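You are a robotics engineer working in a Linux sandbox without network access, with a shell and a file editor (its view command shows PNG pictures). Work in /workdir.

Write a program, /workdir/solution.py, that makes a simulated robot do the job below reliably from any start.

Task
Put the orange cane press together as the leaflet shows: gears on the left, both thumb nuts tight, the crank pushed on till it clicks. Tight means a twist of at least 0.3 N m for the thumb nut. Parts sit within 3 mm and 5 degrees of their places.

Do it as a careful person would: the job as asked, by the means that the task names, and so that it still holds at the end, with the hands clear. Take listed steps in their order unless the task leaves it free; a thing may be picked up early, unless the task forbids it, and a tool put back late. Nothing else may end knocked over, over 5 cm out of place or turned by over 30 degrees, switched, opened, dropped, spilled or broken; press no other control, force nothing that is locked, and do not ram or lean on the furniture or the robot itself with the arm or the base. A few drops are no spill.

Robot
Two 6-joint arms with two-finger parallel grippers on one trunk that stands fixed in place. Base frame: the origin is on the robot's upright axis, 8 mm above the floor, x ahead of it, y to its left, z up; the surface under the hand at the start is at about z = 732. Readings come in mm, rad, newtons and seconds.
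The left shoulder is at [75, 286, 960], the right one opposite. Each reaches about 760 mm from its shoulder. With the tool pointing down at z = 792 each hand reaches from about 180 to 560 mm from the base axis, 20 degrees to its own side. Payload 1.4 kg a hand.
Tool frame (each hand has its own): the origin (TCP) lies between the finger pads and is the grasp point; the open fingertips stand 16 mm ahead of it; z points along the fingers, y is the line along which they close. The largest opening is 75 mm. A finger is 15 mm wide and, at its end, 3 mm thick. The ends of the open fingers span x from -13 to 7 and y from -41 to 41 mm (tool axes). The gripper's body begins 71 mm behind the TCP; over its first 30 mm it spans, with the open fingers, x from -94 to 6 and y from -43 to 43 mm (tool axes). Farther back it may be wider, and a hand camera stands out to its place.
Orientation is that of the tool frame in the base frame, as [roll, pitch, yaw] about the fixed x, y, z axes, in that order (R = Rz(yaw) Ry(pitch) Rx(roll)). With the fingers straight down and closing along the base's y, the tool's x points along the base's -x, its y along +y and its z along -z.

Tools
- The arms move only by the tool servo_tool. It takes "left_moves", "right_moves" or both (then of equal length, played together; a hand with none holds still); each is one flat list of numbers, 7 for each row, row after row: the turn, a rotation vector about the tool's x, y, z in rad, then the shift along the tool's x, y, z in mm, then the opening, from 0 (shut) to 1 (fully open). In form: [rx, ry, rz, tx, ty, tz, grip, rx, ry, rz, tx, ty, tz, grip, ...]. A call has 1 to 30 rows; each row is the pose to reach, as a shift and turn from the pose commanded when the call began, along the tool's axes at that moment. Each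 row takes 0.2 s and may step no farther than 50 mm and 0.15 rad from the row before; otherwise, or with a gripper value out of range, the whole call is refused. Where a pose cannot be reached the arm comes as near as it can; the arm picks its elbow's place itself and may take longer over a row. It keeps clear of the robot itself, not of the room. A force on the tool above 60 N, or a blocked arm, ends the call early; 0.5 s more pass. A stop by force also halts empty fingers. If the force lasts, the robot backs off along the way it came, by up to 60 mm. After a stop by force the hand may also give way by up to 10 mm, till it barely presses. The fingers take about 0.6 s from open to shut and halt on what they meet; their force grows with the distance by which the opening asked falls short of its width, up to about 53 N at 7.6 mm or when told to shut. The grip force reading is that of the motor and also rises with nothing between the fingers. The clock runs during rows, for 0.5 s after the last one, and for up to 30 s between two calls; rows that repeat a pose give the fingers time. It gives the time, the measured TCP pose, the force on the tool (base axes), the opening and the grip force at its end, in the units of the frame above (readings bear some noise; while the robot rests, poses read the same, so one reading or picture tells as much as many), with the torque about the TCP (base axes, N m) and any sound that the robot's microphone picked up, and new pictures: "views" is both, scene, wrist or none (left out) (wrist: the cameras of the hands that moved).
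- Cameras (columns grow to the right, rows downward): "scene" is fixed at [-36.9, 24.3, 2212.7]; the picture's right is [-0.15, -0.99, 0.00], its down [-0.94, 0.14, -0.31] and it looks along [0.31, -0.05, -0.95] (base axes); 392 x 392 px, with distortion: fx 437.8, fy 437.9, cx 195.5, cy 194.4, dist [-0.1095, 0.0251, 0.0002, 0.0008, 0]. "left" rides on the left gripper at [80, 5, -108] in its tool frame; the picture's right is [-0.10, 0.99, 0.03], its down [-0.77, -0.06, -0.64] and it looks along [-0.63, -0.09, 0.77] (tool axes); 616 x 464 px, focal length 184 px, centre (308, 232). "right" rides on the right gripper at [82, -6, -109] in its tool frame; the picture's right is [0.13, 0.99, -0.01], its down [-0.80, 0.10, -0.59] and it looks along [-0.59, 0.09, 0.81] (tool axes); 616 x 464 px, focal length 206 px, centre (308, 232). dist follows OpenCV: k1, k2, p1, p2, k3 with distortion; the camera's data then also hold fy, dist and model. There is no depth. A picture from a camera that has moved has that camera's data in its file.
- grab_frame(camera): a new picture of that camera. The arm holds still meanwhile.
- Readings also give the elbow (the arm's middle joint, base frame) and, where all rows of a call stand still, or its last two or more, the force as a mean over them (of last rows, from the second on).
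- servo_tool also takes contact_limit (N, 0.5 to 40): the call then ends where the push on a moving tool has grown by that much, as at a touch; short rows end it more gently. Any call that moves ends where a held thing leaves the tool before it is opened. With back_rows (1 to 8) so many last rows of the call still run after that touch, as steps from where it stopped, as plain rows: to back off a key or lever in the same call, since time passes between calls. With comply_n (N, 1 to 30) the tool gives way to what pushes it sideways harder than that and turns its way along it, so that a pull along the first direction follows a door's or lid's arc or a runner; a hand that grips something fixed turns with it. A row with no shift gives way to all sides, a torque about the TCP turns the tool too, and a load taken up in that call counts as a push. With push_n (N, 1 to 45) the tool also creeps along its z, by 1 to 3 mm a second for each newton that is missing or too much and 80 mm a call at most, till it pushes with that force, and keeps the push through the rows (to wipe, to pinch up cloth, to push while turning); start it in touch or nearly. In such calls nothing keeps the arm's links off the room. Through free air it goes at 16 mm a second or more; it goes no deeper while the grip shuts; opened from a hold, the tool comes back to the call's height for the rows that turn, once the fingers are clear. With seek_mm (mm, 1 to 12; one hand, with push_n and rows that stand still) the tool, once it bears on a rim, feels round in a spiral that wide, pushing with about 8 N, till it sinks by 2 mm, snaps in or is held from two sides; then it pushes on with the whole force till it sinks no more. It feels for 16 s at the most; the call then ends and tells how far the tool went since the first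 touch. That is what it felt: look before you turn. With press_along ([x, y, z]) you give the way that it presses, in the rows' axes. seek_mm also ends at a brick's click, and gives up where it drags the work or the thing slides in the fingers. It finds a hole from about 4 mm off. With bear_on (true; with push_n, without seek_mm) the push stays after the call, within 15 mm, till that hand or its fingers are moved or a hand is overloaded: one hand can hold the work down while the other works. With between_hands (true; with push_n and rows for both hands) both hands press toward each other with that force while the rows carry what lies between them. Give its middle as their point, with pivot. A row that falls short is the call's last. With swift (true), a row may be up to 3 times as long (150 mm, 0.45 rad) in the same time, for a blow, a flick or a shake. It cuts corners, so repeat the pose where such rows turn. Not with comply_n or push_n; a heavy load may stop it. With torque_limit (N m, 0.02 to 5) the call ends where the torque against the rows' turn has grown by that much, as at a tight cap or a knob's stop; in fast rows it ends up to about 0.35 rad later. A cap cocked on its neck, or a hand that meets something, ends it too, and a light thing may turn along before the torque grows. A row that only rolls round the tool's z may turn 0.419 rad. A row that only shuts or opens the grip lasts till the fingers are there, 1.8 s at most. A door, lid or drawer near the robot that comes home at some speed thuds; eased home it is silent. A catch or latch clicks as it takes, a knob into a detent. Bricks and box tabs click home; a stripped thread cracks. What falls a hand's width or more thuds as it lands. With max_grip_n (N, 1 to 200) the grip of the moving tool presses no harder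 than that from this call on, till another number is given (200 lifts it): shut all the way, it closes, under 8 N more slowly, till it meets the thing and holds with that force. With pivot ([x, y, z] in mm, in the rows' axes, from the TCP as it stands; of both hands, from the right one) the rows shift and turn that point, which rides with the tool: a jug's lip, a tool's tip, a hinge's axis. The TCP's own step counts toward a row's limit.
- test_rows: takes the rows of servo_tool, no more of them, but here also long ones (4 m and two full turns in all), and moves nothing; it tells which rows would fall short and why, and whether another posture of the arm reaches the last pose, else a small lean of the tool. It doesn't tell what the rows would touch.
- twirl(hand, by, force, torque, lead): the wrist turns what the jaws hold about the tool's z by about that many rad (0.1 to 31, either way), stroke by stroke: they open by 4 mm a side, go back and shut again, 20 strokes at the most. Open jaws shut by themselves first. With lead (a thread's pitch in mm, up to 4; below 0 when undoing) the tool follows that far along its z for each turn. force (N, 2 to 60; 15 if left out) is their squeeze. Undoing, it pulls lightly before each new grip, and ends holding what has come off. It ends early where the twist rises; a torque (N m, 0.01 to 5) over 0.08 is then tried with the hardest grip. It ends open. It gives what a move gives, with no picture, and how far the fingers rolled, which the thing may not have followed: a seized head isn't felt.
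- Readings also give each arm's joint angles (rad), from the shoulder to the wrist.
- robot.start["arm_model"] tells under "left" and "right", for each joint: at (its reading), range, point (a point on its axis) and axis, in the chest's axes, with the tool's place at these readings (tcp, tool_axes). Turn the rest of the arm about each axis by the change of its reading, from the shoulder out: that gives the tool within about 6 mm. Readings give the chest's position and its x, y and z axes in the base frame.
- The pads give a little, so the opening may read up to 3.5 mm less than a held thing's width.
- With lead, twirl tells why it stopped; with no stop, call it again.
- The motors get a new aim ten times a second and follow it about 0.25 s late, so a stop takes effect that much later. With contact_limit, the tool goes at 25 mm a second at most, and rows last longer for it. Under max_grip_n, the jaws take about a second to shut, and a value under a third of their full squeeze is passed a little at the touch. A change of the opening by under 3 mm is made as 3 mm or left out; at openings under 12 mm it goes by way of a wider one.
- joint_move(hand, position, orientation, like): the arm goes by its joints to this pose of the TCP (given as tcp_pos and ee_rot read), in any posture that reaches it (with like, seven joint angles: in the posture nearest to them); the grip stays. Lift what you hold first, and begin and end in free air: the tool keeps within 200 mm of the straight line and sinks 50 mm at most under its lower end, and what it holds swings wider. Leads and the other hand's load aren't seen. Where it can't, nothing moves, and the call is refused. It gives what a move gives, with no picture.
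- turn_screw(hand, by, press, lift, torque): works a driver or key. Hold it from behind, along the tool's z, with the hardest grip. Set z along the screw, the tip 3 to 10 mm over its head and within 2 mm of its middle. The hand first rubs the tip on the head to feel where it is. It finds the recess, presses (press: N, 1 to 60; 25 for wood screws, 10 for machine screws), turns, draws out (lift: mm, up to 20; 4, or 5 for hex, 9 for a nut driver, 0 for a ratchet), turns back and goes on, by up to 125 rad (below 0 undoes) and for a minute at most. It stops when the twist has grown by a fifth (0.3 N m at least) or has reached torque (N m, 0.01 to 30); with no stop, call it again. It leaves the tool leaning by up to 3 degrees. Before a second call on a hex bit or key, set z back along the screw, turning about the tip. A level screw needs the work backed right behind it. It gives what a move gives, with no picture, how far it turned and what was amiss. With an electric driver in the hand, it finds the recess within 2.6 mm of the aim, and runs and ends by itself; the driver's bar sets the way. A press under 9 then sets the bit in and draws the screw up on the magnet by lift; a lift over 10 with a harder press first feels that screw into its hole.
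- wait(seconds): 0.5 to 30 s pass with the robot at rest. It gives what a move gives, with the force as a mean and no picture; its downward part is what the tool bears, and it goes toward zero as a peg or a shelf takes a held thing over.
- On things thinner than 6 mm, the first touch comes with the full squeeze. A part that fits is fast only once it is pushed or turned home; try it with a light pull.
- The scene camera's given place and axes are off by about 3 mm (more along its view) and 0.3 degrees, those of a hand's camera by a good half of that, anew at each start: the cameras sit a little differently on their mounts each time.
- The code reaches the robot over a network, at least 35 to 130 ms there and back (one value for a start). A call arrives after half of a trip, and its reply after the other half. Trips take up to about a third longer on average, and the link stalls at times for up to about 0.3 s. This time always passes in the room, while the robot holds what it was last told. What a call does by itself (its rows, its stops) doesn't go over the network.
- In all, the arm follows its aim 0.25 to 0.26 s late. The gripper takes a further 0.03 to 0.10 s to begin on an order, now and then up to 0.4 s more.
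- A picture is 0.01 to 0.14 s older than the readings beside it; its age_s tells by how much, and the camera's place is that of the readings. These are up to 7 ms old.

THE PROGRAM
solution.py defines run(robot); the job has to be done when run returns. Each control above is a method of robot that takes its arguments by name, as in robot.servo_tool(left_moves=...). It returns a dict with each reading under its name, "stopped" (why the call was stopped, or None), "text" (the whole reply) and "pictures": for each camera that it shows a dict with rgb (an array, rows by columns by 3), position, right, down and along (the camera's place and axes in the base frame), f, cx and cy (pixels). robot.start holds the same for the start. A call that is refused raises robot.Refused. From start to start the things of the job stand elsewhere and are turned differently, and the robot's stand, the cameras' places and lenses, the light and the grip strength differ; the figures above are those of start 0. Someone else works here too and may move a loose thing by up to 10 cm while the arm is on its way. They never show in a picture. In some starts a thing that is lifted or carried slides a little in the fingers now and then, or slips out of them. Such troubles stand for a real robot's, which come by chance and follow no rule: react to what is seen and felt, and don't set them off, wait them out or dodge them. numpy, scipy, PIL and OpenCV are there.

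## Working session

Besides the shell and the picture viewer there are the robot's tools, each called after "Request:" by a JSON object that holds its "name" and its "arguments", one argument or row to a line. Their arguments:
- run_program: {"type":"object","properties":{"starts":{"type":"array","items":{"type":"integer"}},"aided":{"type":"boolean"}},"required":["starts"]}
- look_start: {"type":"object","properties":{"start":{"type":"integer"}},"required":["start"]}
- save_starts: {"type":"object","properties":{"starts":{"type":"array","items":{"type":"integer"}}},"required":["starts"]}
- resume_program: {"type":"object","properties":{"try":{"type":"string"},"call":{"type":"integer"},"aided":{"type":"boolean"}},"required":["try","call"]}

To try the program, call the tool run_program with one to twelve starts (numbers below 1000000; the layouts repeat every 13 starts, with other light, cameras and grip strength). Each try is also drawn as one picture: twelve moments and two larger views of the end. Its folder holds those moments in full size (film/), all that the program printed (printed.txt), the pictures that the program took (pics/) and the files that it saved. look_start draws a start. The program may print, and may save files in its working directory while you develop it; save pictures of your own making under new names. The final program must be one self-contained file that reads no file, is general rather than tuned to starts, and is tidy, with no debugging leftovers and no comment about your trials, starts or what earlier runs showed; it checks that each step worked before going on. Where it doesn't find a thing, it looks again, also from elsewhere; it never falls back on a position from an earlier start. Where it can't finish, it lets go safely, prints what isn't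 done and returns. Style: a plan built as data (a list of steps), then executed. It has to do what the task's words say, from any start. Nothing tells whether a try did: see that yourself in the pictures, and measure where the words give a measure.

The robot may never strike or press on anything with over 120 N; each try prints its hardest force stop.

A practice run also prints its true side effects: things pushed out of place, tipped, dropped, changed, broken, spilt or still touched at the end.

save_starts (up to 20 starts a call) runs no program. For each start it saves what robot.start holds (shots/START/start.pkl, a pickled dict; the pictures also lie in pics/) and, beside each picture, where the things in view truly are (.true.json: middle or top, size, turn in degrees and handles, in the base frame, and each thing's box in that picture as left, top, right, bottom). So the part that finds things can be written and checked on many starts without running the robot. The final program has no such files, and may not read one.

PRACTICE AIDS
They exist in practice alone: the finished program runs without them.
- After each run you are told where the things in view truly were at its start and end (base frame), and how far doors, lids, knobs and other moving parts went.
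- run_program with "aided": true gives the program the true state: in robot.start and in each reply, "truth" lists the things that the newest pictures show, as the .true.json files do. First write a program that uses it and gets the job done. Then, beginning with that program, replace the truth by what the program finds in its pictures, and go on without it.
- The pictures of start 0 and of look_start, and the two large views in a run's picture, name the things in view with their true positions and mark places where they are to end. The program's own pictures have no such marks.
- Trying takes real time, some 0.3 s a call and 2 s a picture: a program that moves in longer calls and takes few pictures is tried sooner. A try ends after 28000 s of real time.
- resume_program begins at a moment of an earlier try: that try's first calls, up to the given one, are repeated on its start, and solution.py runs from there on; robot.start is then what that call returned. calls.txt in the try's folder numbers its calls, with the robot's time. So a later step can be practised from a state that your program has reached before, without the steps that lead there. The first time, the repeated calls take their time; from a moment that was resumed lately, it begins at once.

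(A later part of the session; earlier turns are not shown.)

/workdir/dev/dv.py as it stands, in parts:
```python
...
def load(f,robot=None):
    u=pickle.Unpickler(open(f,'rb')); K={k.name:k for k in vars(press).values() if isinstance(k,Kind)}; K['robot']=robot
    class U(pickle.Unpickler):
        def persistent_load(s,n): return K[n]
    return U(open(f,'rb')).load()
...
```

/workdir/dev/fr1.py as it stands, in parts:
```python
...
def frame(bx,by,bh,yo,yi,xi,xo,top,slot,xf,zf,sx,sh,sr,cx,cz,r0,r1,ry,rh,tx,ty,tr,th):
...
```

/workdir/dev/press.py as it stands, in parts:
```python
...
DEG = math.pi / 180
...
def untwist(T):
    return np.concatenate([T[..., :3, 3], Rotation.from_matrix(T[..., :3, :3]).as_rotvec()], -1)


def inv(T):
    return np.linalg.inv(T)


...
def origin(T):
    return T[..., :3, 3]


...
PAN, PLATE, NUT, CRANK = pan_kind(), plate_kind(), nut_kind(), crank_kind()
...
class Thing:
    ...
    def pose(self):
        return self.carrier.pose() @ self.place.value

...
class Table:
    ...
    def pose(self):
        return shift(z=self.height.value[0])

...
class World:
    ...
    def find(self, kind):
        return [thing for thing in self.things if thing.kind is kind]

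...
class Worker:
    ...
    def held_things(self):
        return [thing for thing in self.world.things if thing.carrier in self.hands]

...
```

```bash
cd /workdir; cat dev/lg dev/sm.py dev/ov.py dev/dv.py dev/ed.py dev/pl.py; python3 dev/sm.py 032; ls runs | tail -8
```

```text
#!/bin/bash
# lg RUN [grep -v pattern]
cat /workdir/runs/$1*/log.txt | sed -E 's/ +/ /g; s/\[ /[/g; s/ \]/]/g; s/-0\.( |\])/0\1/g; s/\.( |\])/\1/g; s/look_at_load/load/' | grep -vE "${2:-^$}" | cut -c1-170
import sys,glob,re
for d in sorted(x for a in sys.argv[1:] for x in glob.glob(f'/workdir/runs/{a}*')):
    print('==',d.split('/')[-1],'L',int(d.split('start')[-1])%13); cur=None; line=''
    for l in open(d+'/log.txt'):
        l=re.sub(' +',' ',l.rstrip()).replace('[ ','[').replace(' ]',']'); m=re.match(r'\[(\d+)\] (.*) t=',l)
        if m:
            if m[2]!=cur: print(line) if line else 0; cur=m[2]; line=f'{m[1]} {cur}:'
        elif 'best_grip' in l: line+=' '+l.split()[2][0].upper()+l.split()[-1]
        elif l.startswith(' depth'): line+=' d%.0f'%float(l.split()[1])
        elif '!!' in l: line+=' '+l.replace('!! ','').strip()[:70]
        elif 'check_seat off' in l: line+=' '+l.split('check_seat ')[1].replace('.0','')
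        elif 'check_seat' in l: line+=' r'+l.split()[2]
        elif re.search(r'\] push \d\d',l): line+=' p'+l.split()[2]
        elif ' survey ' in l: line+=' SURVEY' if cur else l[:48]+' n=%d'%(l.count('[')-2)
        elif not l.startswith(' ') or 'Error' in l: line+=' <'+l.split(': ',1)[-1][:70]+'>'
    print(line)
from dv import *
d=glob.glob(f'/workdir/runs/{sys.argv[1]}*')[0]; ns=sys.argv[2:] or sorted((os.path.basename(f)[:-4] for f in glob.glob(d+'/ov/*')),key=int)
c=min(len(ns),3) if len(ns)<=6 else 4 if len(ns)<=12 else 6; s=min(520,1500//c)
mont([cv2.resize(cv2.imread(f'{d}/ov/{n}.jpg'),(s,s),interpolation=cv2.INTER_AREA) for n in ns],c)
import types,io,press,pickle,glob,time,sys,os
os.environ['OPENBLAS_NUM_THREADS']='1'
from press import *
np.set_printoptions(precision=2,suppress=True,linewidth=200)
def draw(view,items,sc=2,crop=None,size=None,up=True):
    im=cv2.resize((255*(view.rgb[...,::-1]/255.)**0.8).astype(np.uint8),None,fx=sc,fy=sc,interpolation=cv2.INTER_CUBIC); first=None
    for k,it in enumerate(items):
        sh,T=it[:2]; C=inv(view.pose())@T; e=sh.edges_seen(origin(inv(C)),2000); P=apply(C,e[:,0])
        if len(it)>2 and isinstance(it[2],list): P=P[in_sight(np.zeros(3),P,[(b,inv(view.pose())@Tb,m) for b,Tb,m in it[2]])]
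        uv=view.project(P); uv=uv[(P[:,2]>10)&view.contains(uv)]
        if first is None: first=uv
        for p in uv: cv2.circle(im,tuple(np.round(((p+.5)*sc-.5)*16).astype(int)),12,(255,0,255) if k==0 else (255,255,0),-1,cv2.LINE_AA,4)
    if crop and len(first):
        c=(first.min(0)+first.max(0))/2; r=max((first.max(0)-first.min(0)).max()/2+crop,25)
        im=cv2.warpAffine(im,np.array([[1,0,(r-c[0])*sc],[0,1,(r-c[1])*sc]]),(int(2*r*sc),)*2)
    if size: im=cv2.resize(im,size,interpolation=cv2.INTER_AREA)
    return np.ascontiguousarray(im[::-1,::-1]) if view.distortion is None and up else im
def mont(ims,cols,f='/workdir/pics/m.png'):
    ims=list(ims)
    while len(ims)%cols: ims.append(ims[0]*0)
    cv2.imwrite(f,np.vstack([np.hstack(ims[i:i+cols]) for i in range(0,len(ims),cols)]))
def label(im,t): cv2.putText(im,t,(3,14),0,.5,(0,0,0),3); cv2.putText(im,t,(3,14),0,.5,(0,255,255),1); return im
def centre(w,t): return apply(w.body(t),[t.kind.shape.centre])[0]
def terr(w,t,truth):
    c=centre(w,t); m=[x for x in truth if t.kind.name in x['name']]
    if not m: return None,None
    x=min(m,key=lambda x:norm(c-x['centre'])); return c-x['centre'],(heading(t.pose())/DEG-x['yaw']+45)%90-45

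class Pk(pickle.Pickler):
    def persistent_id(s,o):
        if isinstance(o,Kind): return o.name
        if isinstance(o,types.SimpleNamespace) or type(o).__name__=='Proxy': return 'robot'
def save(o,f): Pk(open(f,'wb')).dump(o)
def load(f,robot=None):
    u=pickle.Unpickler(open(f,'rb')); K={k.name:k for k in vars(press).values() if isinstance(k,Kind)}; K['robot']=robot
    class U(pickle.Unpickler):
        def persistent_load(s,n): return K[n]
    return U(open(f,'rb')).load()
def loadpic(f):
    import json
    d=json.load(open(f[:-4]+'.json')); d['rgb']=np.ascontiguousarray(cv2.imread(f)[...,::-1]); return d
import glob
def sub(k,a,b):
    f=glob.glob(f'/workdir/src/p{k}_*.py')[0] if len(str(k))==1 else k
    s=open(f).read(); assert s.count(a)==1,(f,a[:60],s.count(a)); open(f,'w').write(s.replace(a,b))
def cut(k,a,b,new):
    "replace from the start of a up to (not including) b"
    f=glob.glob(f'/workdir/src/p{k}_*.py')[0] if len(str(k))==1 else k
    s=open(f).read(); assert s.count(a)==1,(f,a[:60],s.count(a)); i=s.index(a); j=s.index(b,i+1) if b else len(s); open(f,'w').write(s[:i]+new+s[j:])
from dv import *
for n in sys.argv[1:]:
    w=load(f'w{n}.pkl'); t0=time.time(); o=[]
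    for a in w.arms: a.q=stance(a.side,*PARKED)
    for st in PLAN:
        p=Planner(w,st); t=[t for t in w.find(st.kind) if not t.fitted][0]; s=st.title.replace('left','L').replace('right','R')[:7]+':'
        for leg in range(4):
            c=p.best_grip(t)
            if c is None: s+=f' NOGRIP({origin(t.pose())[0]:.0f},{origin(t.pose())[1]:.0f},seat {p.seat_costs.min():.1f})'; break
            h,g=c; h.q=h.joints(t.pose()@p.grips[g]); h.width=p.widths[g]; t.carrier=h; t.place.value=inv(p.grips[g]); tl=lambda T:round(math.acos(min(1,-T[2,2]))/DEG)
            s+=f' {h.side[0]}[{p.cost:.1f}]{tl(h.pose())}'
            try: k,T=p.best_place(t); seat=T is None; T=p.seats()[0][k] if seat else T
            except Setback: s+=' NOPLACE'; break
            finally: h.q=stance(h.side,*PARKED)
            s+=f'>{tl(T@p.grips[g])}'
            if seat: s+=f'd{st.drops[k]:.0f}'; break
            t.carrier=w.table; t.place.value=inv(w.table.pose())@T
        t.carrier=w.frame; t.place.value=w.sized(st.seat); t.fitted=True; o.append(s)
    print(n,' | '.join(o),round(time.time()-t0),flush=True)
== 032_start131 L 1
 [6-27] survey scale 0.959 [475. -140. 744.] thu n=13
27 juice pan: R50 d6 [44] stopped in row 6 (right hand): the force on the tool changed by a r0.54 off [0.8 -2. -0.6 -0.7 0.6 1.2] truth [476, -139, 772] 94 0
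63 left brass bearing: R20 d10 r0.69 off [0.5 -0.3 0.7 -0.9 -0.3 -1.3] truth [471, -81, 804] 93 0
91 right brass bearing: R35 d4 r0.73 off [-0. 0.1 0.5 -0.2 -0.9 0.1] truth [478, -191, 804] 94 0
114 green gear roller: R30 d6 r0.60 off [0.6 0.4 0.3 -0. -0.8 -0.2] truth [475, -130, 814] 4 90
139 left white bearing: R21 d10 <the white bearing did not go in> d10 r0.71 off [0.1 0.4 0.9 0.6 -0.6 -0.3] truth [471, -81, 837] 94 0
173 right white bearing: R14 d8 r0.76 off [0.3 -0.2 1.1 0.1 -0.1 -0.1] truth [479, -191, 837] -87 0
194 blue gear roller: R18 d12 r0.64 off [-0.2 0.8 -0.2 -0.6 -1.2 -0.4] truth [474, -142, 859] -176 90
223 left black bearing: L40 d6 r0.78 off [0.4 -0.5 0.7 -0.4 0. -0.4] truth [471, -81, 875] 94 0
272 right black bearing: L15 R10 d8 r0.73 off [0.5 0.3 0.2 -0.2 0.2 0.7] truth [478, -192, 875] -86 0
318 top plate: R6 d9 r0.72 off [0.4 -0. 1.2 0.1 -0.2 0.1] truth [475, -136, 907] 94 0
337 left thumb nut: L30 <the thumb nut is not where it was> L30 d-0 d8
505 right thumb nut: R30 <the fingers did not get to the thumb nut> R30 <the fingers did not get to the thumb nut> R30 <the fingers did not get to the thumb nut> R30 <the fingers did not get to the thumb nut> R30 <the fingers did not get to the thumb nut> R30 <the fingers did not get to the thumb nut> R31 <the fingers did not get to the thumb nut> R31 <the fingers did not get to the thumb nut> R31 <the fingers did not get to the thumb nut> R31 <the fingers did not get to the thumb nut> R31 <the fingers did not get to the thumb nut> R31 <the fingers did not get to the thumb nut> R31 <the fingers did not get to the thumb nut> R31 <the fingers did not get to the thumb nut> R31 <the fingers did not get to the thumb nut> R31 <the fingers did not get to the thumb nut> <GAVE UP> <END 679 1180.3 92.932087456>
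== 032_start132 L 2
 [8-29] survey scale 1.031 [493. -153. 727.] thu n=13
29 juice pan: R0 d5 r0.57 off [-3.3 -0.8 0.2 1.8 1.6 2.3] truth [494, -152, 757] -96 0
60 left brass bearing: R15 d7 r0.63 off [-0.3 0. 0.3 -1.1 0.6 -0.5] truth [502, -92, 791] 84 0
86 right brass bearing: R40 d4 [103] stopped in row 11 (right hand): the force on the tool changed by <the brass bearing did not go in> d7 [114] stopped in row 11 (right hand): the force on the tool changed by <the brass bearing did not go in> d4 [125] stopped in row 12 (right hand): the force on the tool changed by <the brass bearing did not go in> d4 d4 d3 d2 d4 d2 d1 d4 <the brass bearing did not find its way in> d3 d4 d2 d1 d3 d1 d2 d2 <the brass bearing did not find its way in> d3 d2 d3 d1 d3 d1 d1 d3 <the brass bearing did not find its way in> d2 d2 d2 d2 d2 d1 d1 d3 <the brass bearing did not find its way in> d2 d2 d2 d1 d2 d1 d1 d2 <the brass bearing did not find its way in> d4 [383] stopped in row 5 (right hand): the force on the tool changed by  <the brass bearing did not go in> d5 [400] stopped in row 5 (right hand): the force on the tool changed by  <the brass bearing did not go in> d0 d0 d0 d4 d4 [432] stopped in row 6 (right hand): the force on the tool changed by  <the brass bearing did not go in> d4 [444] stopped in row 6 (right hand): the force on the tool changed by  <the brass bearing did not go in> d4 [454] stopped in row 5 (right hand): the force on the tool changed by  <the brass bearing did not go in> d4 [464] stopped in row 5 (right hand): the force on the tool changed by  <the brass bearing did not go in> d4 [475] stopped in row 5 (right hand): the force on the tool changed by  <the brass bearing did not go in> <GAVE UP> <END 482 687.8 65.427085432>
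== 032_start136 L 6
 [6-27] survey scale 1.026 [510. -34. 740.] thum n=13
27 juice pan: R0 d5 r0.61 off [0.5 0.9 -0.4 -1.2 1.4 -1.3] truth [512, -36, 774] 132 0
52 left brass bearing: R20 d6 r0.56 off [0.3 0. 0.3 0. -0.1 1.] truth [472, 7, 807] 133 0
73 right brass bearing: R40 <the right arm stopped short: out of reach> R40 <the right arm stopped short: out of reach> R40 <the right arm stopped short: out of reach> R40 <the right arm stopped short: out of reach> R39 <the right arm stopped short: out of reach> R44 <the right arm stopped short: out of reach> R44 <the right arm stopped short: out of reach> R44 <the right arm stopped short: out of reach> R43 <the right arm stopped short: out of reach> R43 <the right arm stopped short: out of reach> R43 <the right arm stopped short: out of reach> R43 <the right arm stopped short: out of reach> R42 <the right arm stopped short: out of reach> R42 <the right arm stopped short: out of reach> R42 d1 d2 d2 d2 d1 d4 d4 [185] stopped in row 6 (right hand): the force on the tool changed by  <the brass bearing did not go in> <GAVE UP> <END 193 332.4 44.809607997>
== 032_start142 L 12
 [8-29] survey scale 1.017 [432. -105. 734.] thu n=13
29 juice pan: R0 d9 r0.64 off [-0.7 -0.6 -0.2 1.5 0.4 0.6] truth [437, -102, 755] -94 0
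59 left brass bearing: R5 d11 r0.63 off [0.4 -0.5 0.3 -2.4 0.2 -0.1] truth [441, -40, 789] -94 0
80 right brass bearing: R25 d9 r0.72 off [-0.1 -0.2 1. -1. -0.2 -0.1] truth [434, -159, 789] 88 0
103 green gear roller: R30 d6 r0.61 off [1.5 0.1 1.2 -0.2 -0.7 -0.] truth [440, -93, 800] -3 90
125 left white bearing: R15 d9 r0.65 off [0.3 -0.3 0.4 -0.1 -0.3 -0.2] truth [441, -41, 824] 87 0
145 right white bearing: R25 d8 [164] stopped in row 6 (right hand): the force on the tool changed by  <the white bearing did not go in> d7 [175] stopped in row 7 (right hand): the force on the tool changed by  <the white bearing did not go in> d8 [185] stopped in row 6 (right hand): the force on the tool changed by  <the white bearing did not go in> d8 [196] stopped in row 6 (right hand): the force on the tool changed by  <the white bearing did not go in> d9 [207] stopped in row 5 (right hand): the force on the tool changed by  <the white bearing did not go in> d8 [217] stopped in row 6 (right hand): the force on the tool changed by  <the white bearing did not go in> d9 [227] stopped in row 5 (right hand): the force on the tool changed by  <the white bearing did not go in> d10 r0.72 off [-0.1 -1.1 0.8 -0. -0. 0.4] truth [435, -160, 824] -92 0
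266 blue gear roller: R24 d4 d5 <the blue gear roller did not go in> d8 r0.54 off [-0.6 0.1 1.4 -0.7 0.6 0.1] truth [437, -107, 847] -3 90
310 left black bearing: L25 d8 r0.64 off [0.2 0.2 1. -0.5 -0. 0.] truth [441, -40, 865] 87 0
343 right black bearing: L50 d1 d1 d1 d4 d1 d3 d0 d0 <the black bearing did not find its way in> d5 <the black bearing did not go in> d3 d2 d-0 d1 d2 d3 d6 r0.57 off [-0.5 -0.2 1.3 0.2 -0.5 1.] truth [434, -160, 865] 87 0
835 top plate: L50 d4 <the top plate did not go in> [918] stopped in row 4 (left hand): the force on the tool changed by a d3 [948] stopped in row 3 (left hand): the force on the tool changed by a d-13 <the top plate is not seen in the fingers> <there is no place to put the top plate> <there is no place to put the top plate> <there is no place to put the top plate> <Traceback (most recent call last):> <raise RuntimeError('stuck')> <stuck>
031_start131
031_start132
031_start136
031_start142
032_start131
032_start132
032_start136
032_start142
```

```bash
cd /workdir; grep -n '' runs/032_start131/log.txt | awk -F: '$0 ~ /\[505\] right/ {p=1} p' | head -40 | cut -d: -f2- | cut -c1-200
```

```text
[505] right thumb nut t=924 cpu=77
  [505-505] best_grip right at [427. 180. 748.] tilt 30
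  [507] confirm 0.82 frame -1.00 moved [-0.5  3.6  0.2  0.1 -0.1 -0.4] true [ 472.  -141.8  748.8]
  [508-509] settle 0.6 [ 0.3  0.2  2.5  0.1 -0.1  0.2] F[-1. -2.  0.]
  [509-514] settle 4.2 [ 2.2  2.1  5.5  0.5 -0.   0. ] F[-2. -4.  3.]
right thumb nut: the fingers did not get to the thumb nut
[515] right thumb nut t=942 cpu=79
  [515-515] best_grip right at [426. 184. 749.] tilt 30
  [517] confirm 0.84 frame -1.00 moved [ 0.9  0.8  0.1  0.1 -0.1 -0.2] true [ 471.2 -142.6  748.7]
  [518-522] settle 1.5 [2.2 1.4 1.8 1.1 0.  0.1] F[1. 2. 1.]
  [522-527] settle 3.8 [ 2.5  1.1  4.9  0.9 -0.1  0.1] F[3. 3. 5.]
right thumb nut: the fingers did not get to the thumb nut
[528] right thumb nut t=960 cpu=80
  [528-528] best_grip right at [427. 184. 749.] tilt 30
  [530] confirm 0.83 frame -1.00 moved [ 0.9  1.8  0.2  0.1 -0.   0.4] true [ 470.4 -144.4  748.5]
  [531-535] settle 2.3 [-3.4 -3.1  0.9 -0.6  0.5  0.1] F[-1. -1.  6.]
  [535-540] settle 3.1 [-2.4 -3.4  4.  -0.7  0.7  0. ] F[-0.  0.  9.]
right thumb nut: the fingers did not get to the thumb nut
[541] right thumb nut t=978 cpu=81
  [541-541] best_grip right at [428. 186. 749.] tilt 30
  [543] confirm 0.83 frame -1.00 moved [ 1.3 -3.8  0.1  0.1  0.  -0.4] true [ 468.8 -140.6  748.4]
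  [544-544] settle 0.2 [ 0.   0.  -0.4  0.1  0.1  0.3] F[-6. -7.  5.]
  [544-549] settle 3.2 [-0.3  0.6  4.1  0.1  0.1  0.2] F[-0. -1.  8.]
right thumb nut: the fingers did not get to the thumb nut
[550] right thumb nut t=991 cpu=82
  [550-550] best_grip right at [429. 182. 749.] tilt 30
  [552] confirm 0.82 frame -1.00 moved [ 0.3  0.4  0.1  0.  -0.   0.2] true [ 468.6 -141.1  748.3]
  [553-557] settle 0.9 [-1.3 -0.4  0.3 -0.1  0.5  0. ] F[-4. -3. -0.]
  [557-562] settle 2.9 [-1.  -0.   3.7 -0.4  0.5  0.2] F[-2. -2.  8.]
right thumb nut: the fingers did not get to the thumb nut
[563] right thumb nut t=1009 cpu=83
  [563-563] best_grip right at [429. 183. 749.] tilt 30
  [565] confirm 0.84 frame -1.00 moved [ 0.3  0.   0.1  0.  -0.  -0.7] true [ 468.2 -141.1  748.2]
  [566-570] settle 1.5 [-2.2 -1.1  0.5 -0.9  0.5  0.2] F[-4. -3.  5.]
  [570-575] settle 3.2 [-1.1 -1.2  4.1 -1.2  1.2  0.1] F[-2. -2.  9.]
right thumb nut: the fingers did not get to the thumb nut
[576] right thumb nut t=1028 cpu=84
  [576-576] best_grip right at [430. 183. 749.] tilt 31
  [578] confirm 0.86 frame -1.00 moved [-1.1 -0.4  0.1  0.   0.  -0.7] true [ 469.3 -140.6  748.1]
  [579-583] settle 2.1 [ 3.2  3.1  0.7  1.  -0.3  0.1] F[2. 4. 3.]
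```

```bash
cd /workdir/dev; python3 - <<'E'
from dv import *
L,A=pickle.load(open('../runs/032_start131/L.pkl','rb'))
for n,name,k,o in L:
    if n in(507,): 
        for x in o['truth']: print(x['name'],x.get('centre'),x.get('size'),x.get('yaw'),x.get('tilt'))
for s in (27,63,223,318,337,505,515,576):
    w,i,n=load(f'../runs/032_start131/s{s}.pkl'); W=w.world
    print(s,'table',W.table.height.value,'scale',W.scale,'frame',origin(W.frame.pose()),[ (origin(t.pose()).round(1)) for t in W.find(NUT)])
    h=w.hands[1]; print('   off',h.offsets.value/DEG,'sag',h.sag.value/DEG,'skew',untwist(h.skew.value)*np.repeat([1,1/DEG],3),'br',untwist(inv(h.lens)@h.bracket.value)*np.repeat([1,1/DEG],3))
E
python3 ov.py 032_start131 507 517 530
```

```text
juice pan [476.0, -139.0, 772.0] [90.0, 105.0, 23.0] 94.0 0
brass bearing [478.0, -191.0, 804.0] [24.0, 38.0, 21.0] 94.0 0
brass bearing [471.0, -81.0, 804.0] [24.0, 38.0, 21.0] 93.0 0
white bearing [479.0, -191.0, 837.0] [24.0, 38.0, 44.0] -86.0 0
white bearing [471.0, -80.0, 837.0] [24.0, 38.0, 44.0] 94.0 0
black bearing [470.0, -80.0, 875.0] [24.0, 38.0, 33.0] 94.0 0
black bearing [478.0, -192.0, 875.0] [24.0, 38.0, 33.0] -86.0 0
green gear roller [475.0, -130.0, 814.0] [48.0, 49.0, 152.0] 4.0 90
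blue gear roller [475.0, -141.0, 859.0] [49.0, 48.0, 178.0] -176.0 90
top plate [475.0, -136.0, 907.0] [144.0, 82.0, 29.0] 94.0 0
thumb nut [426.0, 183.0, 758.0] [29.0, 29.0, 16.0] 3.0 0
thumb nut [443.0, -83.0, 908.0] [29.0, 29.0, 16.0] -135.0 0
press crank [326.0, 65.0, 761.0] [96.0, 23.0, 88.0] 160.0 90
roller rest [332.0, -148.0, 765.0] [93.0, 140.0, 19.0] -81.0 5
27 table [743.72] scale 0.958911633569671 frame [ 474.84 -140.49  743.61] [array([588.9, 116.9, 743.7]), array([429.2, 181.1, 743.7])]
   off [-0.74  0.08  0.08  0.67  0.16 -0.48] sag [0.   0.27 0.11 1.25 0.   0.  ] skew [-0.45  0.38 -1.21 -0.36  0.18 -0.98] br [ 0.13  0.47 -0.31 -0.02  0.02 -0.01]
63 table [745.1] scale 0.956934445343003 frame [ 474.36 -141.06  744.96] [array([588.8, 116.7, 745.4]), array([428.7, 180.2, 745.1])]
   off [-0.94  0.59 -0.46  1.13  0.32 -0.29] sag [ 0.   -0.04  0.16  1.37  0.    0.  ] skew [-0.19  0.84 -0.73 -0.51  0.05 -1.46] br [ 0.48  0.05 -0.38 -0.01  0.1  -0.02]
223 table [748.17] scale 0.9570149342378362 frame [ 472.75 -141.64  747.95] [array([587.9, 115.9, 748.6]), array([428.1, 179.7, 748.2])]
   off [-0.83  0.21 -0.1   1.09 -0.   -0.61] sag [0.   0.   0.04 1.87 0.   0.  ] skew [-0.81 -0.46 -2.56 -0.19  0.23 -0.96] br [ 0.77  0.13 -0.47 -0.02  0.08 -0.03]
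318 table [747.66] scale 0.9569684633933869 frame [ 472.22 -141.13  747.35] [array([586.7, 115.7, 748.1]), array([426.9, 180.4, 748.2])]
   off [-0.71  0.29 -0.09  1.05  0.06 -0.58] sag [ 0.   -0.02  0.08  1.81  0.    0.  ] skew [-0.79 -0.42 -2.67 -0.19  0.23 -0.98] br [ 0.79  0.07 -0.47 -0.02  0.09 -0.03]
337 table [747.98] scale 0.9571957431934502 frame [ 472.12 -141.29  747.68] [array([586.6, 115.6, 748.4]), array([426.8, 180.3, 748.5])]
   off [-0.72  0.28 -0.14  1.06  0.03 -0.61] sag [ 0.   -0.01  0.16  2.12  0.    0.  ] skew [-0.99 -0.56 -2.94 -0.22  0.21 -0.95] br [ 0.97  0.07 -0.55 -0.02  0.06 -0.06]
505 table [747.93] scale 0.9566066007184906 frame [ 472.08 -141.2   747.63] [array([426.8, 180.1, 748.4]), array([440.6, -87.2, 900.4])]
   off [-0.7   0.33 -0.21  1.08  0.05 -0.58] sag [ 0.   -0.04  0.24  2.07  0.    0.  ] skew [-0.97 -0.53 -2.95 -0.24  0.19 -0.95] br [ 0.97  0.06 -0.5  -0.02  0.06 -0.06]
515 table [747.92] scale 0.9566366845294616 frame [ 472.06 -141.23  747.62] [array([426. , 183.6, 748.7]), array([440.6, -87.2, 900.3])]
   off [-0.71  0.3  -0.2   1.09  0.05 -0.58] sag [ 0.   -0.01  0.23  2.1   0.    0.  ] skew [-0.97 -0.54 -2.95 -0.23  0.19 -0.96] br [ 0.97  0.06 -0.5  -0.02  0.06 -0.06]
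576 table [747.94] scale 0.9565103370118195 frame [ 472.   -141.22  747.63] [array([429.8, 182.9, 749.3]), array([440.6, -87.2, 900.3])]
   off [-0.71  0.25 -0.19  1.09  0.04 -0.58] sag [0.   0.03 0.22 2.13 0.   0.  ] skew [-0.97 -0.53 -2.93 -0.23  0.19 -0.96] br [ 0.97  0.06 -0.48 -0.02  0.06 -0.06]
```

View /workdir/pics/m.png

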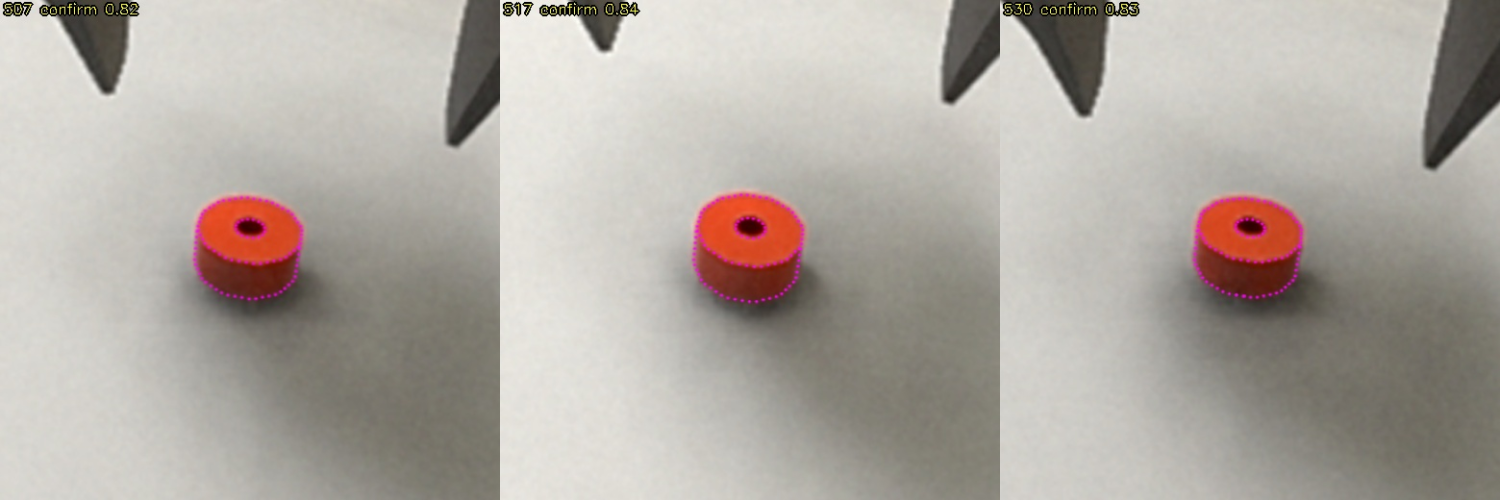

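```bash
cd /workdir; cat src/p2_*.py
```

```text
# --------------------------------------------------------------------------------- solid models

def box(x, y, z):
    """Corners of a box; a single number stands for the range from minus to plus that much."""
    return np.stack(grid(*[(-r, r) if np.isscalar(r) else r for r in (x, y, z)]), -1).astype(float)


def prism(outline, axis, span):
    return np.array([np.insert(np.array(p, float), "xyz".index(axis), s) for s in span for p in outline])


def lathe(profile, axis, centre=(0, 0), sides=24):
    """Corners of a turned solid; the profile lists (place along the axis, radius)."""
    angles = (np.arange(sides) + 0.5) * 2 * math.pi / sides
    circle = np.c_[np.cos(angles), np.sin(angles)]
    return np.vstack([prism(circle * r + centre, axis, [s]) for s, r in profile])


class Shape:
    """A union of convex solids, each given as (colour, corners), with samples of its edges and faces."""

    def __init__(self, solids, step=2.5, holes=()):
        self.colours = [colour for colour, _ in solids]
        self.hulls = [ConvexHull(corners) for _, corners in solids]
        self.step, self.holes = step, holes
        planes = [h.equations[np.unique(h.equations.round(4), axis=0, return_index=True)[1]] for h in self.hulls]
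        self.planes = np.vstack(planes).astype(np.float32)
        self.first_plane = np.cumsum([0] + [len(p) for p in planes[:-1]])
        self.corners = np.vstack([h.points for h in self.hulls])
        self.low, self.high = self.corners.min(0), self.corners.max(0)
        self.centre = (self.low + self.high) / 2
        self.radius = norm(self.corners - self.centre).max()

    def distance(self, points):
        """A lower bound of each point's distance from the shape; below zero inside."""
        heights = self.planes[:, :3] @ points.astype(np.float32).T + self.planes[:, 3:]
        return np.min([part.max(0) for part in np.split(heights, self.first_plane[1:])], 0)

    def hides(self, eye, points, grown=-0.1):
        """Which points lie behind the shape, or in it, as seen from the eye."""
        height = (self.planes[:, :3] @ eye + self.planes[:, 3] - grown).astype(np.float32)
        climb = (points - eye).astype(np.float32) @ self.planes[:, :3].T
        climb[np.abs(climb) < 1e-6] = 1e-6
        crossing = -height / climb
        enters = np.maximum.reduceat(np.where(climb < 0, crossing, 0), self.first_plane, axis=1)
        leaves = np.minimum.reduceat(np.where(climb > 0, crossing, 1), self.first_plane, axis=1)
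        return (enters < leaves).any(1)

    def edges(self):
        """Pieces of the union's edges: middle, extent, both faces' normals, and (sharp, slack, weight)."""
        rows = []
        for colour, hull in zip(self.colours, self.hulls):
            normals = hull.equations[:, :3]
            for (i, k), j in np.ndenumerate(hull.neighbors):
                if j > i and normals[i] @ normals[j] < 0.9999:
                    a, b = hull.points[np.delete(hull.simplices[i], k)]
                    n = max(1, round(norm(b - a) / self.step))
                    marks = (normals[i] @ normals[j] < 0.8, EDGE_SLACK.get(colour, 0.0), 0)
                    rows += [(a + (b - a) * (t + 0.5) / n, (b - a) / n, normals[i], normals[j], marks) for t in range(n)]
        rows = np.array(rows)
        p, n1, n2 = rows[:, 0], rows[:, 2], rows[:, 3]
        cos = (n1 * n2).sum(1, keepdims=True)
        along1, along2 = unit(n1 * cos - n2), unit(n2 * cos - n1)
        covered1, covered2, goes_on1, goes_on2, buried = (self.distance(p + probe) < 0 for probe in (
            0.15 * n1 + 0.3 * along1, 0.15 * n2 + 0.3 * along2,
            -0.02 * n1 - 0.3 * along1, -0.02 * n2 - 0.3 * along2, 0.2 * unit(n1 + n2)))
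        rows = rows[np.where(covered1 ^ covered2, buried | ~np.where(covered1, goes_on2, goes_on1),
                             ~(covered1 | buried | goes_on1 | goes_on2))]
        for centre, radius, facing in self.holes:
            rim = lathe([(centre[2], radius)], "z", centre[:2], 16)
            extent = (np.roll(rim, -1, 0) - np.roll(rim, 1, 0)) / 2
            rows = np.vstack([rows, np.stack(np.broadcast_arrays(rim, extent, facing * Z, facing * Z, X), 1)])
        return rows

    def faces(self):
        """Points spread evenly over the surface, their normals and their colours."""
        triangles = np.vstack([h.points[h.simplices] for h in self.hulls])
        normals = np.vstack([h.equations[:, :3] for h in self.hulls])
        colours = np.repeat(self.colours, [len(h.simplices) for h in self.hulls])
        area = np.cumsum(norm(np.cross(triangles[:, 1] - triangles[:, 0], triangles[:, 2] - triangles[:, 0])))
        which = np.searchsorted(area, np.linspace(0, area[-1], 500, endpoint=False))
        points = np.einsum("nk,nkc->nc", np.random.default_rng(0).dirichlet([1, 1, 1], 500), triangles[which])
        outside = self.distance(points + 0.2 * normals[which]) > 0
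        return points[outside], normals[which[outside]], colours[which[outside]]

    def skin(self):
        """Points that stand for the shape in tests of clearance."""
        points = np.vstack([self.corners, self.edges[:, 0], self.faces[0]])
        return points[np.unique(np.round(points / max(4, self.step)), axis=0, return_index=True)[1]]

    def edges_seen(self, eye, most):
        rows = self.edges.copy()
        front1, front2 = (((eye - rows[:, 0]) * rows[:, k]).sum(1) > 0 for k in (2, 3))
        rows[:, 4, 2] = np.where(front1 ^ front2, 1.0, 0.35)
        rows = rows[(front1 ^ front2) | (front1 & (rows[:, 4, 0] > 0))]
        stride = len(rows) // most + 1
        rows = rows[::stride] * np.array([1, stride, 1, 1, 1])[:, None]
        return rows[~self.hides(eye, rows[:, 0])]

    def faces_seen(self, eye, most):
        """Points on the faces in sight, how squarely they are seen and their colours."""
        points, normals, colours = self.faces
        squarely = (unit(eye - points) * normals).sum(1)
        i = np.flatnonzero((squarely > 0.15) & ~np.isin(colours, PLAIN))
        i = i[::len(i) // most + 1]
        i = i[~self.hides(eye, points[i])]
        return points[i], squarely[i], colours[i]


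# Sizes of the press at scale 1. Its x points away from the robot and its y to the gears' side.
PLAIN = ("steel", "fluted")
EDGE_SLACK = {"green": 1.2, "blue": 1.2, "fluted": 0.4}
BASE_TOP, SLOT_FOOT, POST_TOP, STUD_TOP = 12, 46.5, 150, 175.3
CHEEK_Y, STUD_X = 58, 29
BRASS_HEIGHT, WHITE_HEIGHT, BLACK_HEIGHT = 22, 46.2, 33.8
GREEN_AXIS = SLOT_FOOT + BRASS_HEIGHT
BLUE_AXIS = GREEN_AXIS + WHITE_HEIGHT
GREEN_END, BLUE_END = 72, 99
PLATE_THICKNESS, NUT_HEIGHT, NUT_WIDTH, HUB_LENGTH = 8, 17, 29, 20
THREAD_LENGTH, THREAD_PITCH = 8.4, 1.25
REST_AXIS, REST_SPACING = 32.5, 36.5


def frame_shape():
    solids = [("warm", box(72, 100, (1, BASE_TOP)))]
    for side in (-1, 1):
        cheek = (side * (CHEEK_Y - 7.5), side * (CHEEK_Y + 7.5))
        foot = [(-55, BASE_TOP), (55, BASE_TOP), (41.7, SLOT_FOOT), (-41.7, SLOT_FOOT)]
        post = np.array([(14.7, SLOT_FOOT), (41.7, SLOT_FOOT), (41.7, POST_TOP), (16.3, POST_TOP), (14.7, POST_TOP - 3)])
        solids += [("warm", prism(outline, "y", cheek)) for outline in (foot, post, post * (-1, 1))]
        solids += [("steel", lathe([(POST_TOP, 4), (STUD_TOP, 4)], "z", (-side * STUD_X, side * CHEEK_Y), 12)),
                   ("warm", box((side * 58.4, side * 62), 29, (BASE_TOP, 17)))]
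    return Shape(solids, 3)


def bearing_shape(colour, height, cradle_up, cradle_down):
    solids = []
    cradle = [(0, 6.5), (3.4, 5.4), (5.9, 3.0), (8.4, 0), (14, 0)]
    for side in (-1, 1):
        solids += [box((side * 14, side * 20), (y * 8.6, y * 12.5), (0, height)) for y in (-1, 1)]
        for piece in zip(cradle, cradle[1:]):
            outline = [(side * x, z) for x, depth in piece for z in (cradle_down * depth, height - cradle_up * depth)]
            solids.append(prism(outline, "y", (-12.5, 12.5)))
    return Shape([(colour, solid) for solid in solids], 1.5)


def roller_solids(colour, end, at=(0, 0)):
    return [("fluted", lathe([(-44, 19), (-41, 22), (41, 22), (44, 19)], "y", at, 20)),
            ("steel", lathe([(-end, 5), (1 - end, 6), (75, 6)], "y", at, 16)),
            (colour, lathe([(74.5, 23.5), (86.5, 23.5)], "y", at, 20))]


def rest_solids():
    rails = [box((x + side * 16.5, x + side * 22.5), 38, (8, 18)) for x in (-REST_SPACING, REST_SPACING) for side in (-1, 1)]
    return [("warm", solid) for solid in [box(68.5, 45.5, (0, 8))] + rails]


def pan_shape():
    def rim(inset):
        arc = (48, 40) + (7 - inset) * np.array([(1, 0), (0.71, 0.71), (0, 1)])
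        return np.vstack([arc, arc[::-1] * (-1, 1), -arc, arc[::-1] * (1, -1)])

    outer, inner = rim(0), rim(2)
    walls = [prism([outer[k - 1], outer[k], inner[k], inner[k - 1]], "z", (0, 24)) for k in range(12)]
    return Shape([("steel", solid) for solid in walls + [prism(inner, "z", (0, 2))]], 3)


def plate_shape():
    holes = [((side * STUD_X, -side * CHEEK_Y, PLATE_THICKNESS), 5.5, 1) for side in (-1, 1)]
    return Shape([("steel", box(43, 75, (0, PLATE_THICKNESS))), ("dark", box(7, 21.5, (PLATE_THICKNESS, 30)))], 3, holes)


def nut_shape():
    knob, collar = lathe([(5, 15), (NUT_HEIGHT, 15)], "z", sides=12), lathe([(0, 9), (5, 9)], "z", sides=12)
    return Shape([("red", knob), ("yellow", collar)], 2, [((0, 0, NUT_HEIGHT), 4.2, 1), ((0, 0, 0), 4.2, -1)])


def crank_shape():
    """The origin is the mouth of the hub; the arm hangs down."""
    arm = [(side * x, z) for side in (-1, 1) for x, z in ((7, 12), (12, 7), (12, -83), (7, -88))]
    return Shape([("steel", lathe([(0, 12), (-HUB_LENGTH, 12)], "y")),
                  ("steel", prism(arm, "y", (-HUB_LENGTH, -28))),
                  ("yellow", lathe([(-28, 7), (-36, 12), (-88, 12), (-92, 9)], "y", (0, -76), 16))], 2)


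@functools.lru_cache(maxsize=None)
def gripper_shape(opening):
    """Fingers and gripper body in the tool frame, at an opening in whole mm."""
    solids = [box((-84, -4), 43, (-84, -71)), box((-94, -70), 16, (-104, -71)),
              lathe([(-84, 29), (-190, 29)], "z", (-44, 0), 12)]
    tip, neck, root = [(-3, 2, 16), (4, 2, 16)], [(6, 8, -12), (-26, 8, -12)], [(-50, 17, -36), (-50, 24, -58)]
    for side in (-1, 1):
        for piece in (tip + neck, neck + root + [(6, 24, -58)], root + [(-92, 24, -55), (-92, 24, -58)],
                      [(x, 24, z) for x in (-92, -4) for z in (-58, -71)]):
            solids.append(np.array([(x, side * (opening / 2 + y), z) for x, thick, z in piece for y in (0, thick)]))
    return Shape([("dark", solid) for solid in solids], 7)


def dark_shape(step, *solids):
    return Shape([("dark", solid) for solid in solids], step)


LINK_SHAPES = (dark_shape(30, box(38, 42, (-35, 300))),
               dark_shape(25, box((-35, 60), 45, (-35, 90)), box((0, 275), 32, (28, 92))),
               dark_shape(15, box((-30, 105), 36, (-32, 40)), box((40, 108), 32, (40, 100))))
SHELF = dark_shape(50, box((-140, 162), 434, (820, 862)), lathe([(862, 45), (2000, 45)], "z", (-60, 0), 8))
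```

```bash
cd /workdir; dev/lg 032_start132 | awk '/^\[86\] right/ {p=1} p' | head -62; python3 dev/ov.py 032_start132 97 99 101 108 110 112 2>&1 | tail -1; ls runs/032_start132/ov | sort -n | sed -n 15,40p | tr '\n' ' '
```

```text
[86] right brass bearing t=175 cpu=29
 [86-86] best_grip right at [493 136 728] tilt 40
 [88] confirm 0.61 frame -1.00 moved [0.3 -0.3 -0.1 0 0 0.2] true [495.6 -151.2 731.6]
 [89-90] settle 1.0 [-0.1 -1.5 -3.7 0 0.1 0] F[0 -2 1]
 [90-90] settle 0.7 [-0.1 -1.5 0.3 0 0.1 0] F[0 -2 1]
 [90-91] grip 0 -> 25.9
[92] right brass bearing t=188 cpu=30
 [93] load 0.66 frame -1.00 moved [0.4 -1.4 0.9 -3.8 -1.1 0.5] true [493.8 -149.2 730.7]
 [94-94] weigh 1.76 +-0.28 F[3 2 -1]
 [95] load 0.69 frame 0.67 moved [-0.8 0.1 0.2 0.2 0.8 0.3] true [495.9 -152 731.3]
 [97] load 0.67 frame 0.67 moved [-0.6 0.1 0.1 0.1 0 0.3] true [496.3 -151.9 731.1]
 [97-101] settle 0.8 [0.6 0.4 -0.4 0.9 -0.2 -0.2] F[0 0 -2]
 depth 4.3 [-3.9 -0.3 1.6]
 [103] !! stopped in row 11 (right hand): the force on the tool changed by as much as was asked; the commanded pose now lies on the row's line, as far along as the tool g
 [102-104] feel False off [-0.8 0.9 54 -0.3 0.4 0.8] F[2 0 -3]
 left 84.2
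right brass bearing: the brass bearing did not go in
[105] right brass bearing t=210 cpu=32
 [106] load 0.70 frame 0.63 moved [-0.2 0.1 0 0 0.5 0.3] true [496.1 -151.9 730.9]
 [107-107] weigh 1.76 +-0.28 F[2 0 -2]
 [108] load 0.71 frame 0.64 moved [-0.2 0.1 0 0.1 0 0.3] true [496.4 -152.3 731]
 [110] load 0.69 frame 0.67 moved [0 0.1 0 0 0.1 0.2] true [496.3 -151.9 730.7]
 [110-112] settle 0.7 [-0.7 -0.3 -0.2 1 0.1 0.2] F[0 0 -2]
 depth 7.0 [-1.4 -0.5 -0.6]
 [114] !! stopped in row 11 (right hand): the force on the tool changed by as much as was asked; the commanded pose now lies on the row's line, as far along as the tool g
 [113-115] feel False off [-0.4 0.6 41.5 -0.5 1 1.3] F[2 0 -1]
 left 71.7
right brass bearing: the brass bearing did not go in
[116] right brass bearing t=225 cpu=33
 [117] load 0.68 frame 0.63 moved [-0.2 0.1 0 0.2 0.4 0.2] true [496.4 -152 731.1]
 [118-118] weigh 1.76 +-0.28 F[1 0 -2]
 [119] load 0.68 frame 0.64 moved [0 0.1 0 0.1 0.1 0.2] true [496.6 -152.1 730.5]
 [121] load 0.66 frame 0.66 moved [-0.2 0.1 0 0 -0.2 0.2] true [496.5 -152.3 731.5]
 [121-123] settle 0.6 [0.3 -0.3 0.6 1 -0.4 0.1] F[0 1 -1]
 depth 4.4 [-4.9 -0.5 2.6]
 [125] !! stopped in row 12 (right hand): the force on the tool changed by as much as was asked; the commanded pose now lies on the row's line, as far along as the tool g
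 [124-126] feel False off [-1.2 0.8 53.9 -0.8 -0.2 1.9] F[1 1 -1]
 left 84.1
right brass bearing: the brass bearing did not go in
[127] right brass bearing t=240 cpu=34
 [128] load 0.68 frame 0.64 moved [-0.1 0.1 0 0.1 0.2 0.2] true [496.3 -152.3 731]
 [129-129] weigh 1.76 +-0.28 F[0 1 -5]
 [130] load 0.68 frame 0.63 moved [0.1 0.1 0 0.1 0.1 0.2] true [496.1 -152.4 730.4]
 [132] load 0.69 frame 0.65 moved [-0.2 0 -0.1 0 -0.1 0.1] true [496.4 -152.8 730.7]
 [132-135] settle 0.5 [-0.2 -0.2 -0.8 0.4 0 -0.1] F[-1 0 -2]
 depth 3.5 [-3.8 -1.3 1.9]
 [138] load 0.68 frame 0.65 moved [-0.1 0 0 0 -0.1 0.2] true [496.5 -152.7 730.3]
 [138-140] settle 0.5 [0.5 0.1 -0.7 0.5 -0.4 0.1] F[-1 -1 -1]
 depth 3.6 [-3.8 -1.1 2.9]
 [143] load 0.69 frame 0.67 moved [-0.1 0 0 0 0.1 0.1] true [497.2 -152.5 731]
 [143-146] settle 0.9 [0.5 -0.4 0.5 0.9 -0.2 0] F[-1 0 -2]
 depth 2.9 [-3.7 -0.8 1.9]
 [149] load 0.66 frame 0.65 moved [-0.1 0 0.1 0 -0.1 0.1] true [497.2 -152.7 730.4]
 [149-150] settle 0.5 [-0.2 0.2 -1.5 -0.3 0.4 0.1] F[1 1 -1]
 depth 2.4 [-4.8 -0.3 2.7]
 [153] load 0.68 frame 0.64 moved [0.1 0 0 0 0.1 0.1] true [496.8 -152.7 730.3]
 [153-154] settle 0.9 [0.4 0.4 0.1 0.5 -0.1 0.1] F[1 0 -2]
 depth 3.6 [-4 -1.4 0.9]
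 [157] load 0.68 frame 0.66 moved [0 0 0 0.1 -0.1 0.1] true [496.7 -152.6 731]
 [157-158] settle 0.9 [-0.8 -0.2 -0.8 0.1 -0.3 0.1] F[1 0 -2]
 depth 2.1 [-4.1 -1.3 0.6]
 [161] load 0.67 frame 0.66 moved [0.1 0 0 -0.1 0.1 0.1] true [496.4 -151.4 730.6]

88.jpg 93.jpg 95.jpg 97.jpg 106.jpg 108.jpg 110.jpg 117.jpg 119.jpg 121.jpg 128.jpg 130.jpg 132.jpg 138.jpg 143.jpg 149.jpg 153.jpg 157.jpg 161.jpg 168.jpg 176.jpg 178.jpg 180.jpg 184.jpg 189.jpg 196.jpg 
```

```bash
cd /workdir; python3 dev/ov.py 032_start132 88 93 95 97 110 132; cd dev; python3 - <<'E'
from dv import *
L,A=pickle.load(open('../runs/032_start132/L.pkl','rb'))
for n,name,k,o in L:
    if n in(97,110,121,132,138): 
        for x in o['truth']:
            if 'brass' in x['name'] or 'frame' in x['name']: print(n,x['name'],x.get('centre'),x.get('size'),x.get('yaw'),x.get('tilt'))
for n,name,k,o in L:
    if n in(103,): print(o['text'][:900]); print(k)
for a in A:
    if 96<=a[0]<=105: print(a[0],a[1],'q',a[3]/DEG,'lead',(a[2]-a[3])/DEG,a[4],a[5])
w,i,n=load(f'../runs/032_start132/s105.pkl'); W=w.world; t=w.held_things()[0]
print(inv(t.place.value)); print(w.hands[1].drag/DEG, w.hands[1].weight)
print(inv(W.frame.pose())@t.pose()); print(inv(W.frame.pose())@w.hands[1].pose())
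E
```

```text
97 brass bearing [502.0, -92.0, 791.0] [26.0, 41.0, 23.0] 84.0 0
97 brass bearing [488.0, -211.0, 906.0] [26.0, 41.0, 23.0] -96.0 5
110 brass bearing [502.0, -92.0, 791.0] [26.0, 41.0, 23.0] 84.0 0
110 brass bearing [488.0, -213.0, 905.0] [26.0, 41.0, 23.0] -97.0 4
121 brass bearing [502.0, -92.0, 791.0] [26.0, 41.0, 23.0] 84.0 0
121 brass bearing [489.0, -213.0, 905.0] [26.0, 41.0, 23.0] -98.0 4
132 brass bearing [502.0, -92.0, 791.0] [26.0, 41.0, 23.0] 84.0 0
132 brass bearing [490.0, -212.0, 904.0] [26.0, 41.0, 23.0] -98.0 3
138 brass bearing [502.0, -92.0, 791.0] [26.0, 41.0, 23.0] 84.0 0
138 brass bearing [487.0, -213.0, 899.0] [26.0, 41.0, 23.0] -98.0 3
clock: 206.8
left_tcp_pos: [157.5, 572.8, 1038.7]
left_ee_rot: [3.129, 0.255, -1.93]
left_wrist_force: [0.1, 0.2, 0.5]
left_moment: [-0.01, -0.02, 0.01]
left_gripper_width: 74.9
left_finger_force: 0.3
left_joint angles: [-1.22, 0.024, 0.0, 1.553, 1.309, 1.581, -0.009]
left_elbow: [69.1, 325.1, 1223.9]
right_tcp_pos: [481.4, -208.2, 883.0]
right_ee_rot: [3.051, 0.782, 2.925]
right_wrist_force: [1.8, 1.0, -1.2]
right_moment: [-0.02, 0.09, 0.0]
right_gripper_width: 25.9
right_finger_force: 51.3
right_joint angles: [0.278, 0.236, 0.0, 2.121, 0.033, 1.827, 0.356]
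right_elbow: [138.7, -277.9, 1217.0]
right joints allow a turn about the tool's z of: [1.745, -2.443]
chest position: [0.1, 0.2, 960.2]
chest axes: [[1.0, 0.0, -0.0001], [0.0, 1.0, 0.0], [0.0001, 0.0, 1.0]]
stopped in row 11 (right hand): the force on the tool changed by as much as was asked; the commanded pose now lies on the row's 
{'right_moves': [0.00016640595180682062, -0.015079678643416123, -0.010906684991599268, 3.487266159079809, 0.19020405183878353, 1.368406528221442, 0.0, 9.890302633039928e-05, -0.01590204746028442, -0.011158708021924512, 5.57460741984346, -0.04371253423578736, 3.3831282118317745, 0.0, 3.808558687967789e-05, -0.01672271578062513, -0.011406111791150706, 7.662249245241583, -0.28138011383657613, 5.3983944874248095, 0.0, -1.90522088295718e-05, -0.017541497318669826, -0.011651359636513009, 9.750349363600549, -0.5211473721980866, 7.413770028761121, 0.0, -7.390183780514008e-05, -0.01835829114356116, -0.011895536616610405, 11.838936471561851, -0.7622598717310751, 9.429043211336591, 0.0, -0.0001271376450889007, -0.01917301591949719, -0.012139144091661652, 13.928004051049356, -1.004357915722359, 11.44410204171362, 0.0, -0.00017910555246212885, -0.019985601756182525, -0.012382431771470997, 16.01753937502724, -1.2472596460182004, 13.458880798064683, 0.0, -0.0002299923416392204, -0.02079598904834146, -0.012625535624090092, 18.10753126592374, -1.490867540843027, 15.473336719745305, 0.0, -0.0002799029735313642, -0.021604127203323373, -0.012868537503375053, 20.197971467071056, -1.7351263343804035, 17.487439261761722, 0.0, -0.00032889797268109835, -0.022409973058825135, -0.013111492161414339, 22.28885427766238, -1.9800030308865786, 19.501164832623886, 0.0, -0.0003770125460893222, -0.023213489345778892, -0.013354440136315511, 24.380175857266863, -2.225476896088111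, 21.514494074852422, 0.0, -0.00042426686849031956, -0.0240146434418979, -0.013597414128929933, 26.47193356532682, -2.4715341913658406, 23.5274103829164, 0.0, -0.0004706718938846138, -0.0248134063701324, -0.013840442291019476, 28.564125444660704, -2.7181652759253723, 25.539899069530406, 0.0, -0.0005162327440977615, -0.02560975208682559, -0.014083549970432005, 30.65674982193343, -2.965362951509448, 27.55194687977479, 0.0, -0.0005609507980356801, -0.026403656910613416, -0.014326760646370668, 32.74980502316771, -3.213121475644087, 29.56354170155302, 0.0, -0.0006048250116418255, -0.02719509919192681, -0.014570096436422467, 34.84328914528294, -3.4614359521983715, 31.57467239428948, 0.0, -0.0006478527748945521, -0.027984059013640174, -0.014813578404221286, 36.93719990832824, -3.7103019480633037, 33.585328688049316, 0.0, -0.0006900304808786046, -0.028770518050456745, -0.015057226678047451, 39.03153452927859, -3.959715238509922, 35.59550112588133, 0.0, -0.0007313539584174996, -0.029554459455460654, -0.015301060570736734, 41.12628963777786, -4.209671631662907, 37.60518103496429, 0.0, -0.0007718187511939614, -0.030335867821422148, -0.015545098588712973, 43.22146121009109, -4.460166847693223, 39.61436051775354, 0.0, -0.0008114203406397235, -0.031114729163001818, -0.01578935845741791, 45.317044522705146, -4.711196430323021, 41.62303245235495, 0.0, -0.0008501543168688703, -0.0318910309417314, -0.016033857129011717, 47.41303411851902, -4.962755680329067, 43.63119050443859, 0.0, -0.0008880165290501275, -0.032664762112332095, -0.016278610766812716, 49.50942378124239, -5.2148396010097855, 45.63882914175622, 0.0, 0.0020731114663861488, -0.024842255049482485, -0.018696487230008864, 53.01077414746135, -6.247649254678528, 46.737272322362, 0.0], 'contact_limit': 11}
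96 right q [ 15.72  10.01 118.63   8.14 104.46  20.88] lead [ 0.12  0.72  0.15 -2.18  0.63 -0.1 ] [ 0.4 -0.6 -0.6] [ 0.03  0.05 -0.01]
98 right q [ 15.74  10.41 118.48   7.73 104.58  20.99] lead [-0.07 -0.14 -0.64 -1.64  0.34 -0.02] [ 1.  -0.8 -1.2] [0.   0.03 0.01]
99 right q [ 15.79  10.87 118.48   7.42 104.94  20.91] lead [-0.1  -0.6  -0.44 -1.77  0.13  0.08] [ 0.1 -0.6 -1.5] [0.   0.02 0.  ]
100 right q [ 15.61  10.77 118.67   6.75 104.78  20.87] lead [ 0.14 -0.49 -0.62 -1.22  0.37  0.17] [ 1.1  0.3 -1.3] [-0.03  0.04  0.01]
101 right q [ 15.6   10.82 118.54   6.92 104.57  21.55] lead [-0.03 -0.57 -0.31 -1.51  0.18 -0.26] [ 0.1 -0.5 -2.3] [ 0.05 -0.03 -0.03]
102 right q [ 15.64  12.25 118.61   6.84 104.62  21.5 ] lead [-0.09  1.11 -0.5  -1.34  0.13 -0.  ] [-3.9 -0.3  1.6] [ 0.03 -0.08  0.01]
104 right q [ 15.92  13.57 121.49   1.86 104.68  20.37] lead [0. 0. 0. 0. 0. 0.] [ 1.7  0.2 -2.9] [-0.03  0.11  0.02]
105 right q [ 15.82   8.04 113.89  14.31 104.78  20.92] lead [-0.03 -1.58 -1.58 -0.34  1.02  0.55] [ 0.6  0.3 -2.3] [0.01 0.01 0.04]
[[ 0.71 -0.02 -0.71  9.59]
 [-0.01 -1.    0.01 -0.02]
 [-0.71  0.   -0.71 16.33]
 [ 0.    0.    0.    1.  ]]
[[-0.45 -1.25 -1.03 -0.68 -0.6  -0.57]
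 [ 0.36  1.3   1.1   0.63  0.51  0.4 ]] 1.7564446883531233
[[ -1.     0.    -0.     0.96]
 [ -0.    -1.    -0.   -58.72]
 [ -0.    -0.     1.   193.57]
 [  0.     0.     0.     1.  ]]
[[ -0.7    0.01   0.71  -8.72]
 [  0.01   1.    -0.   -58.83]
 [ -0.71   0.01  -0.7  209.85]
 [  0.     0.     0.     1.  ]]
```

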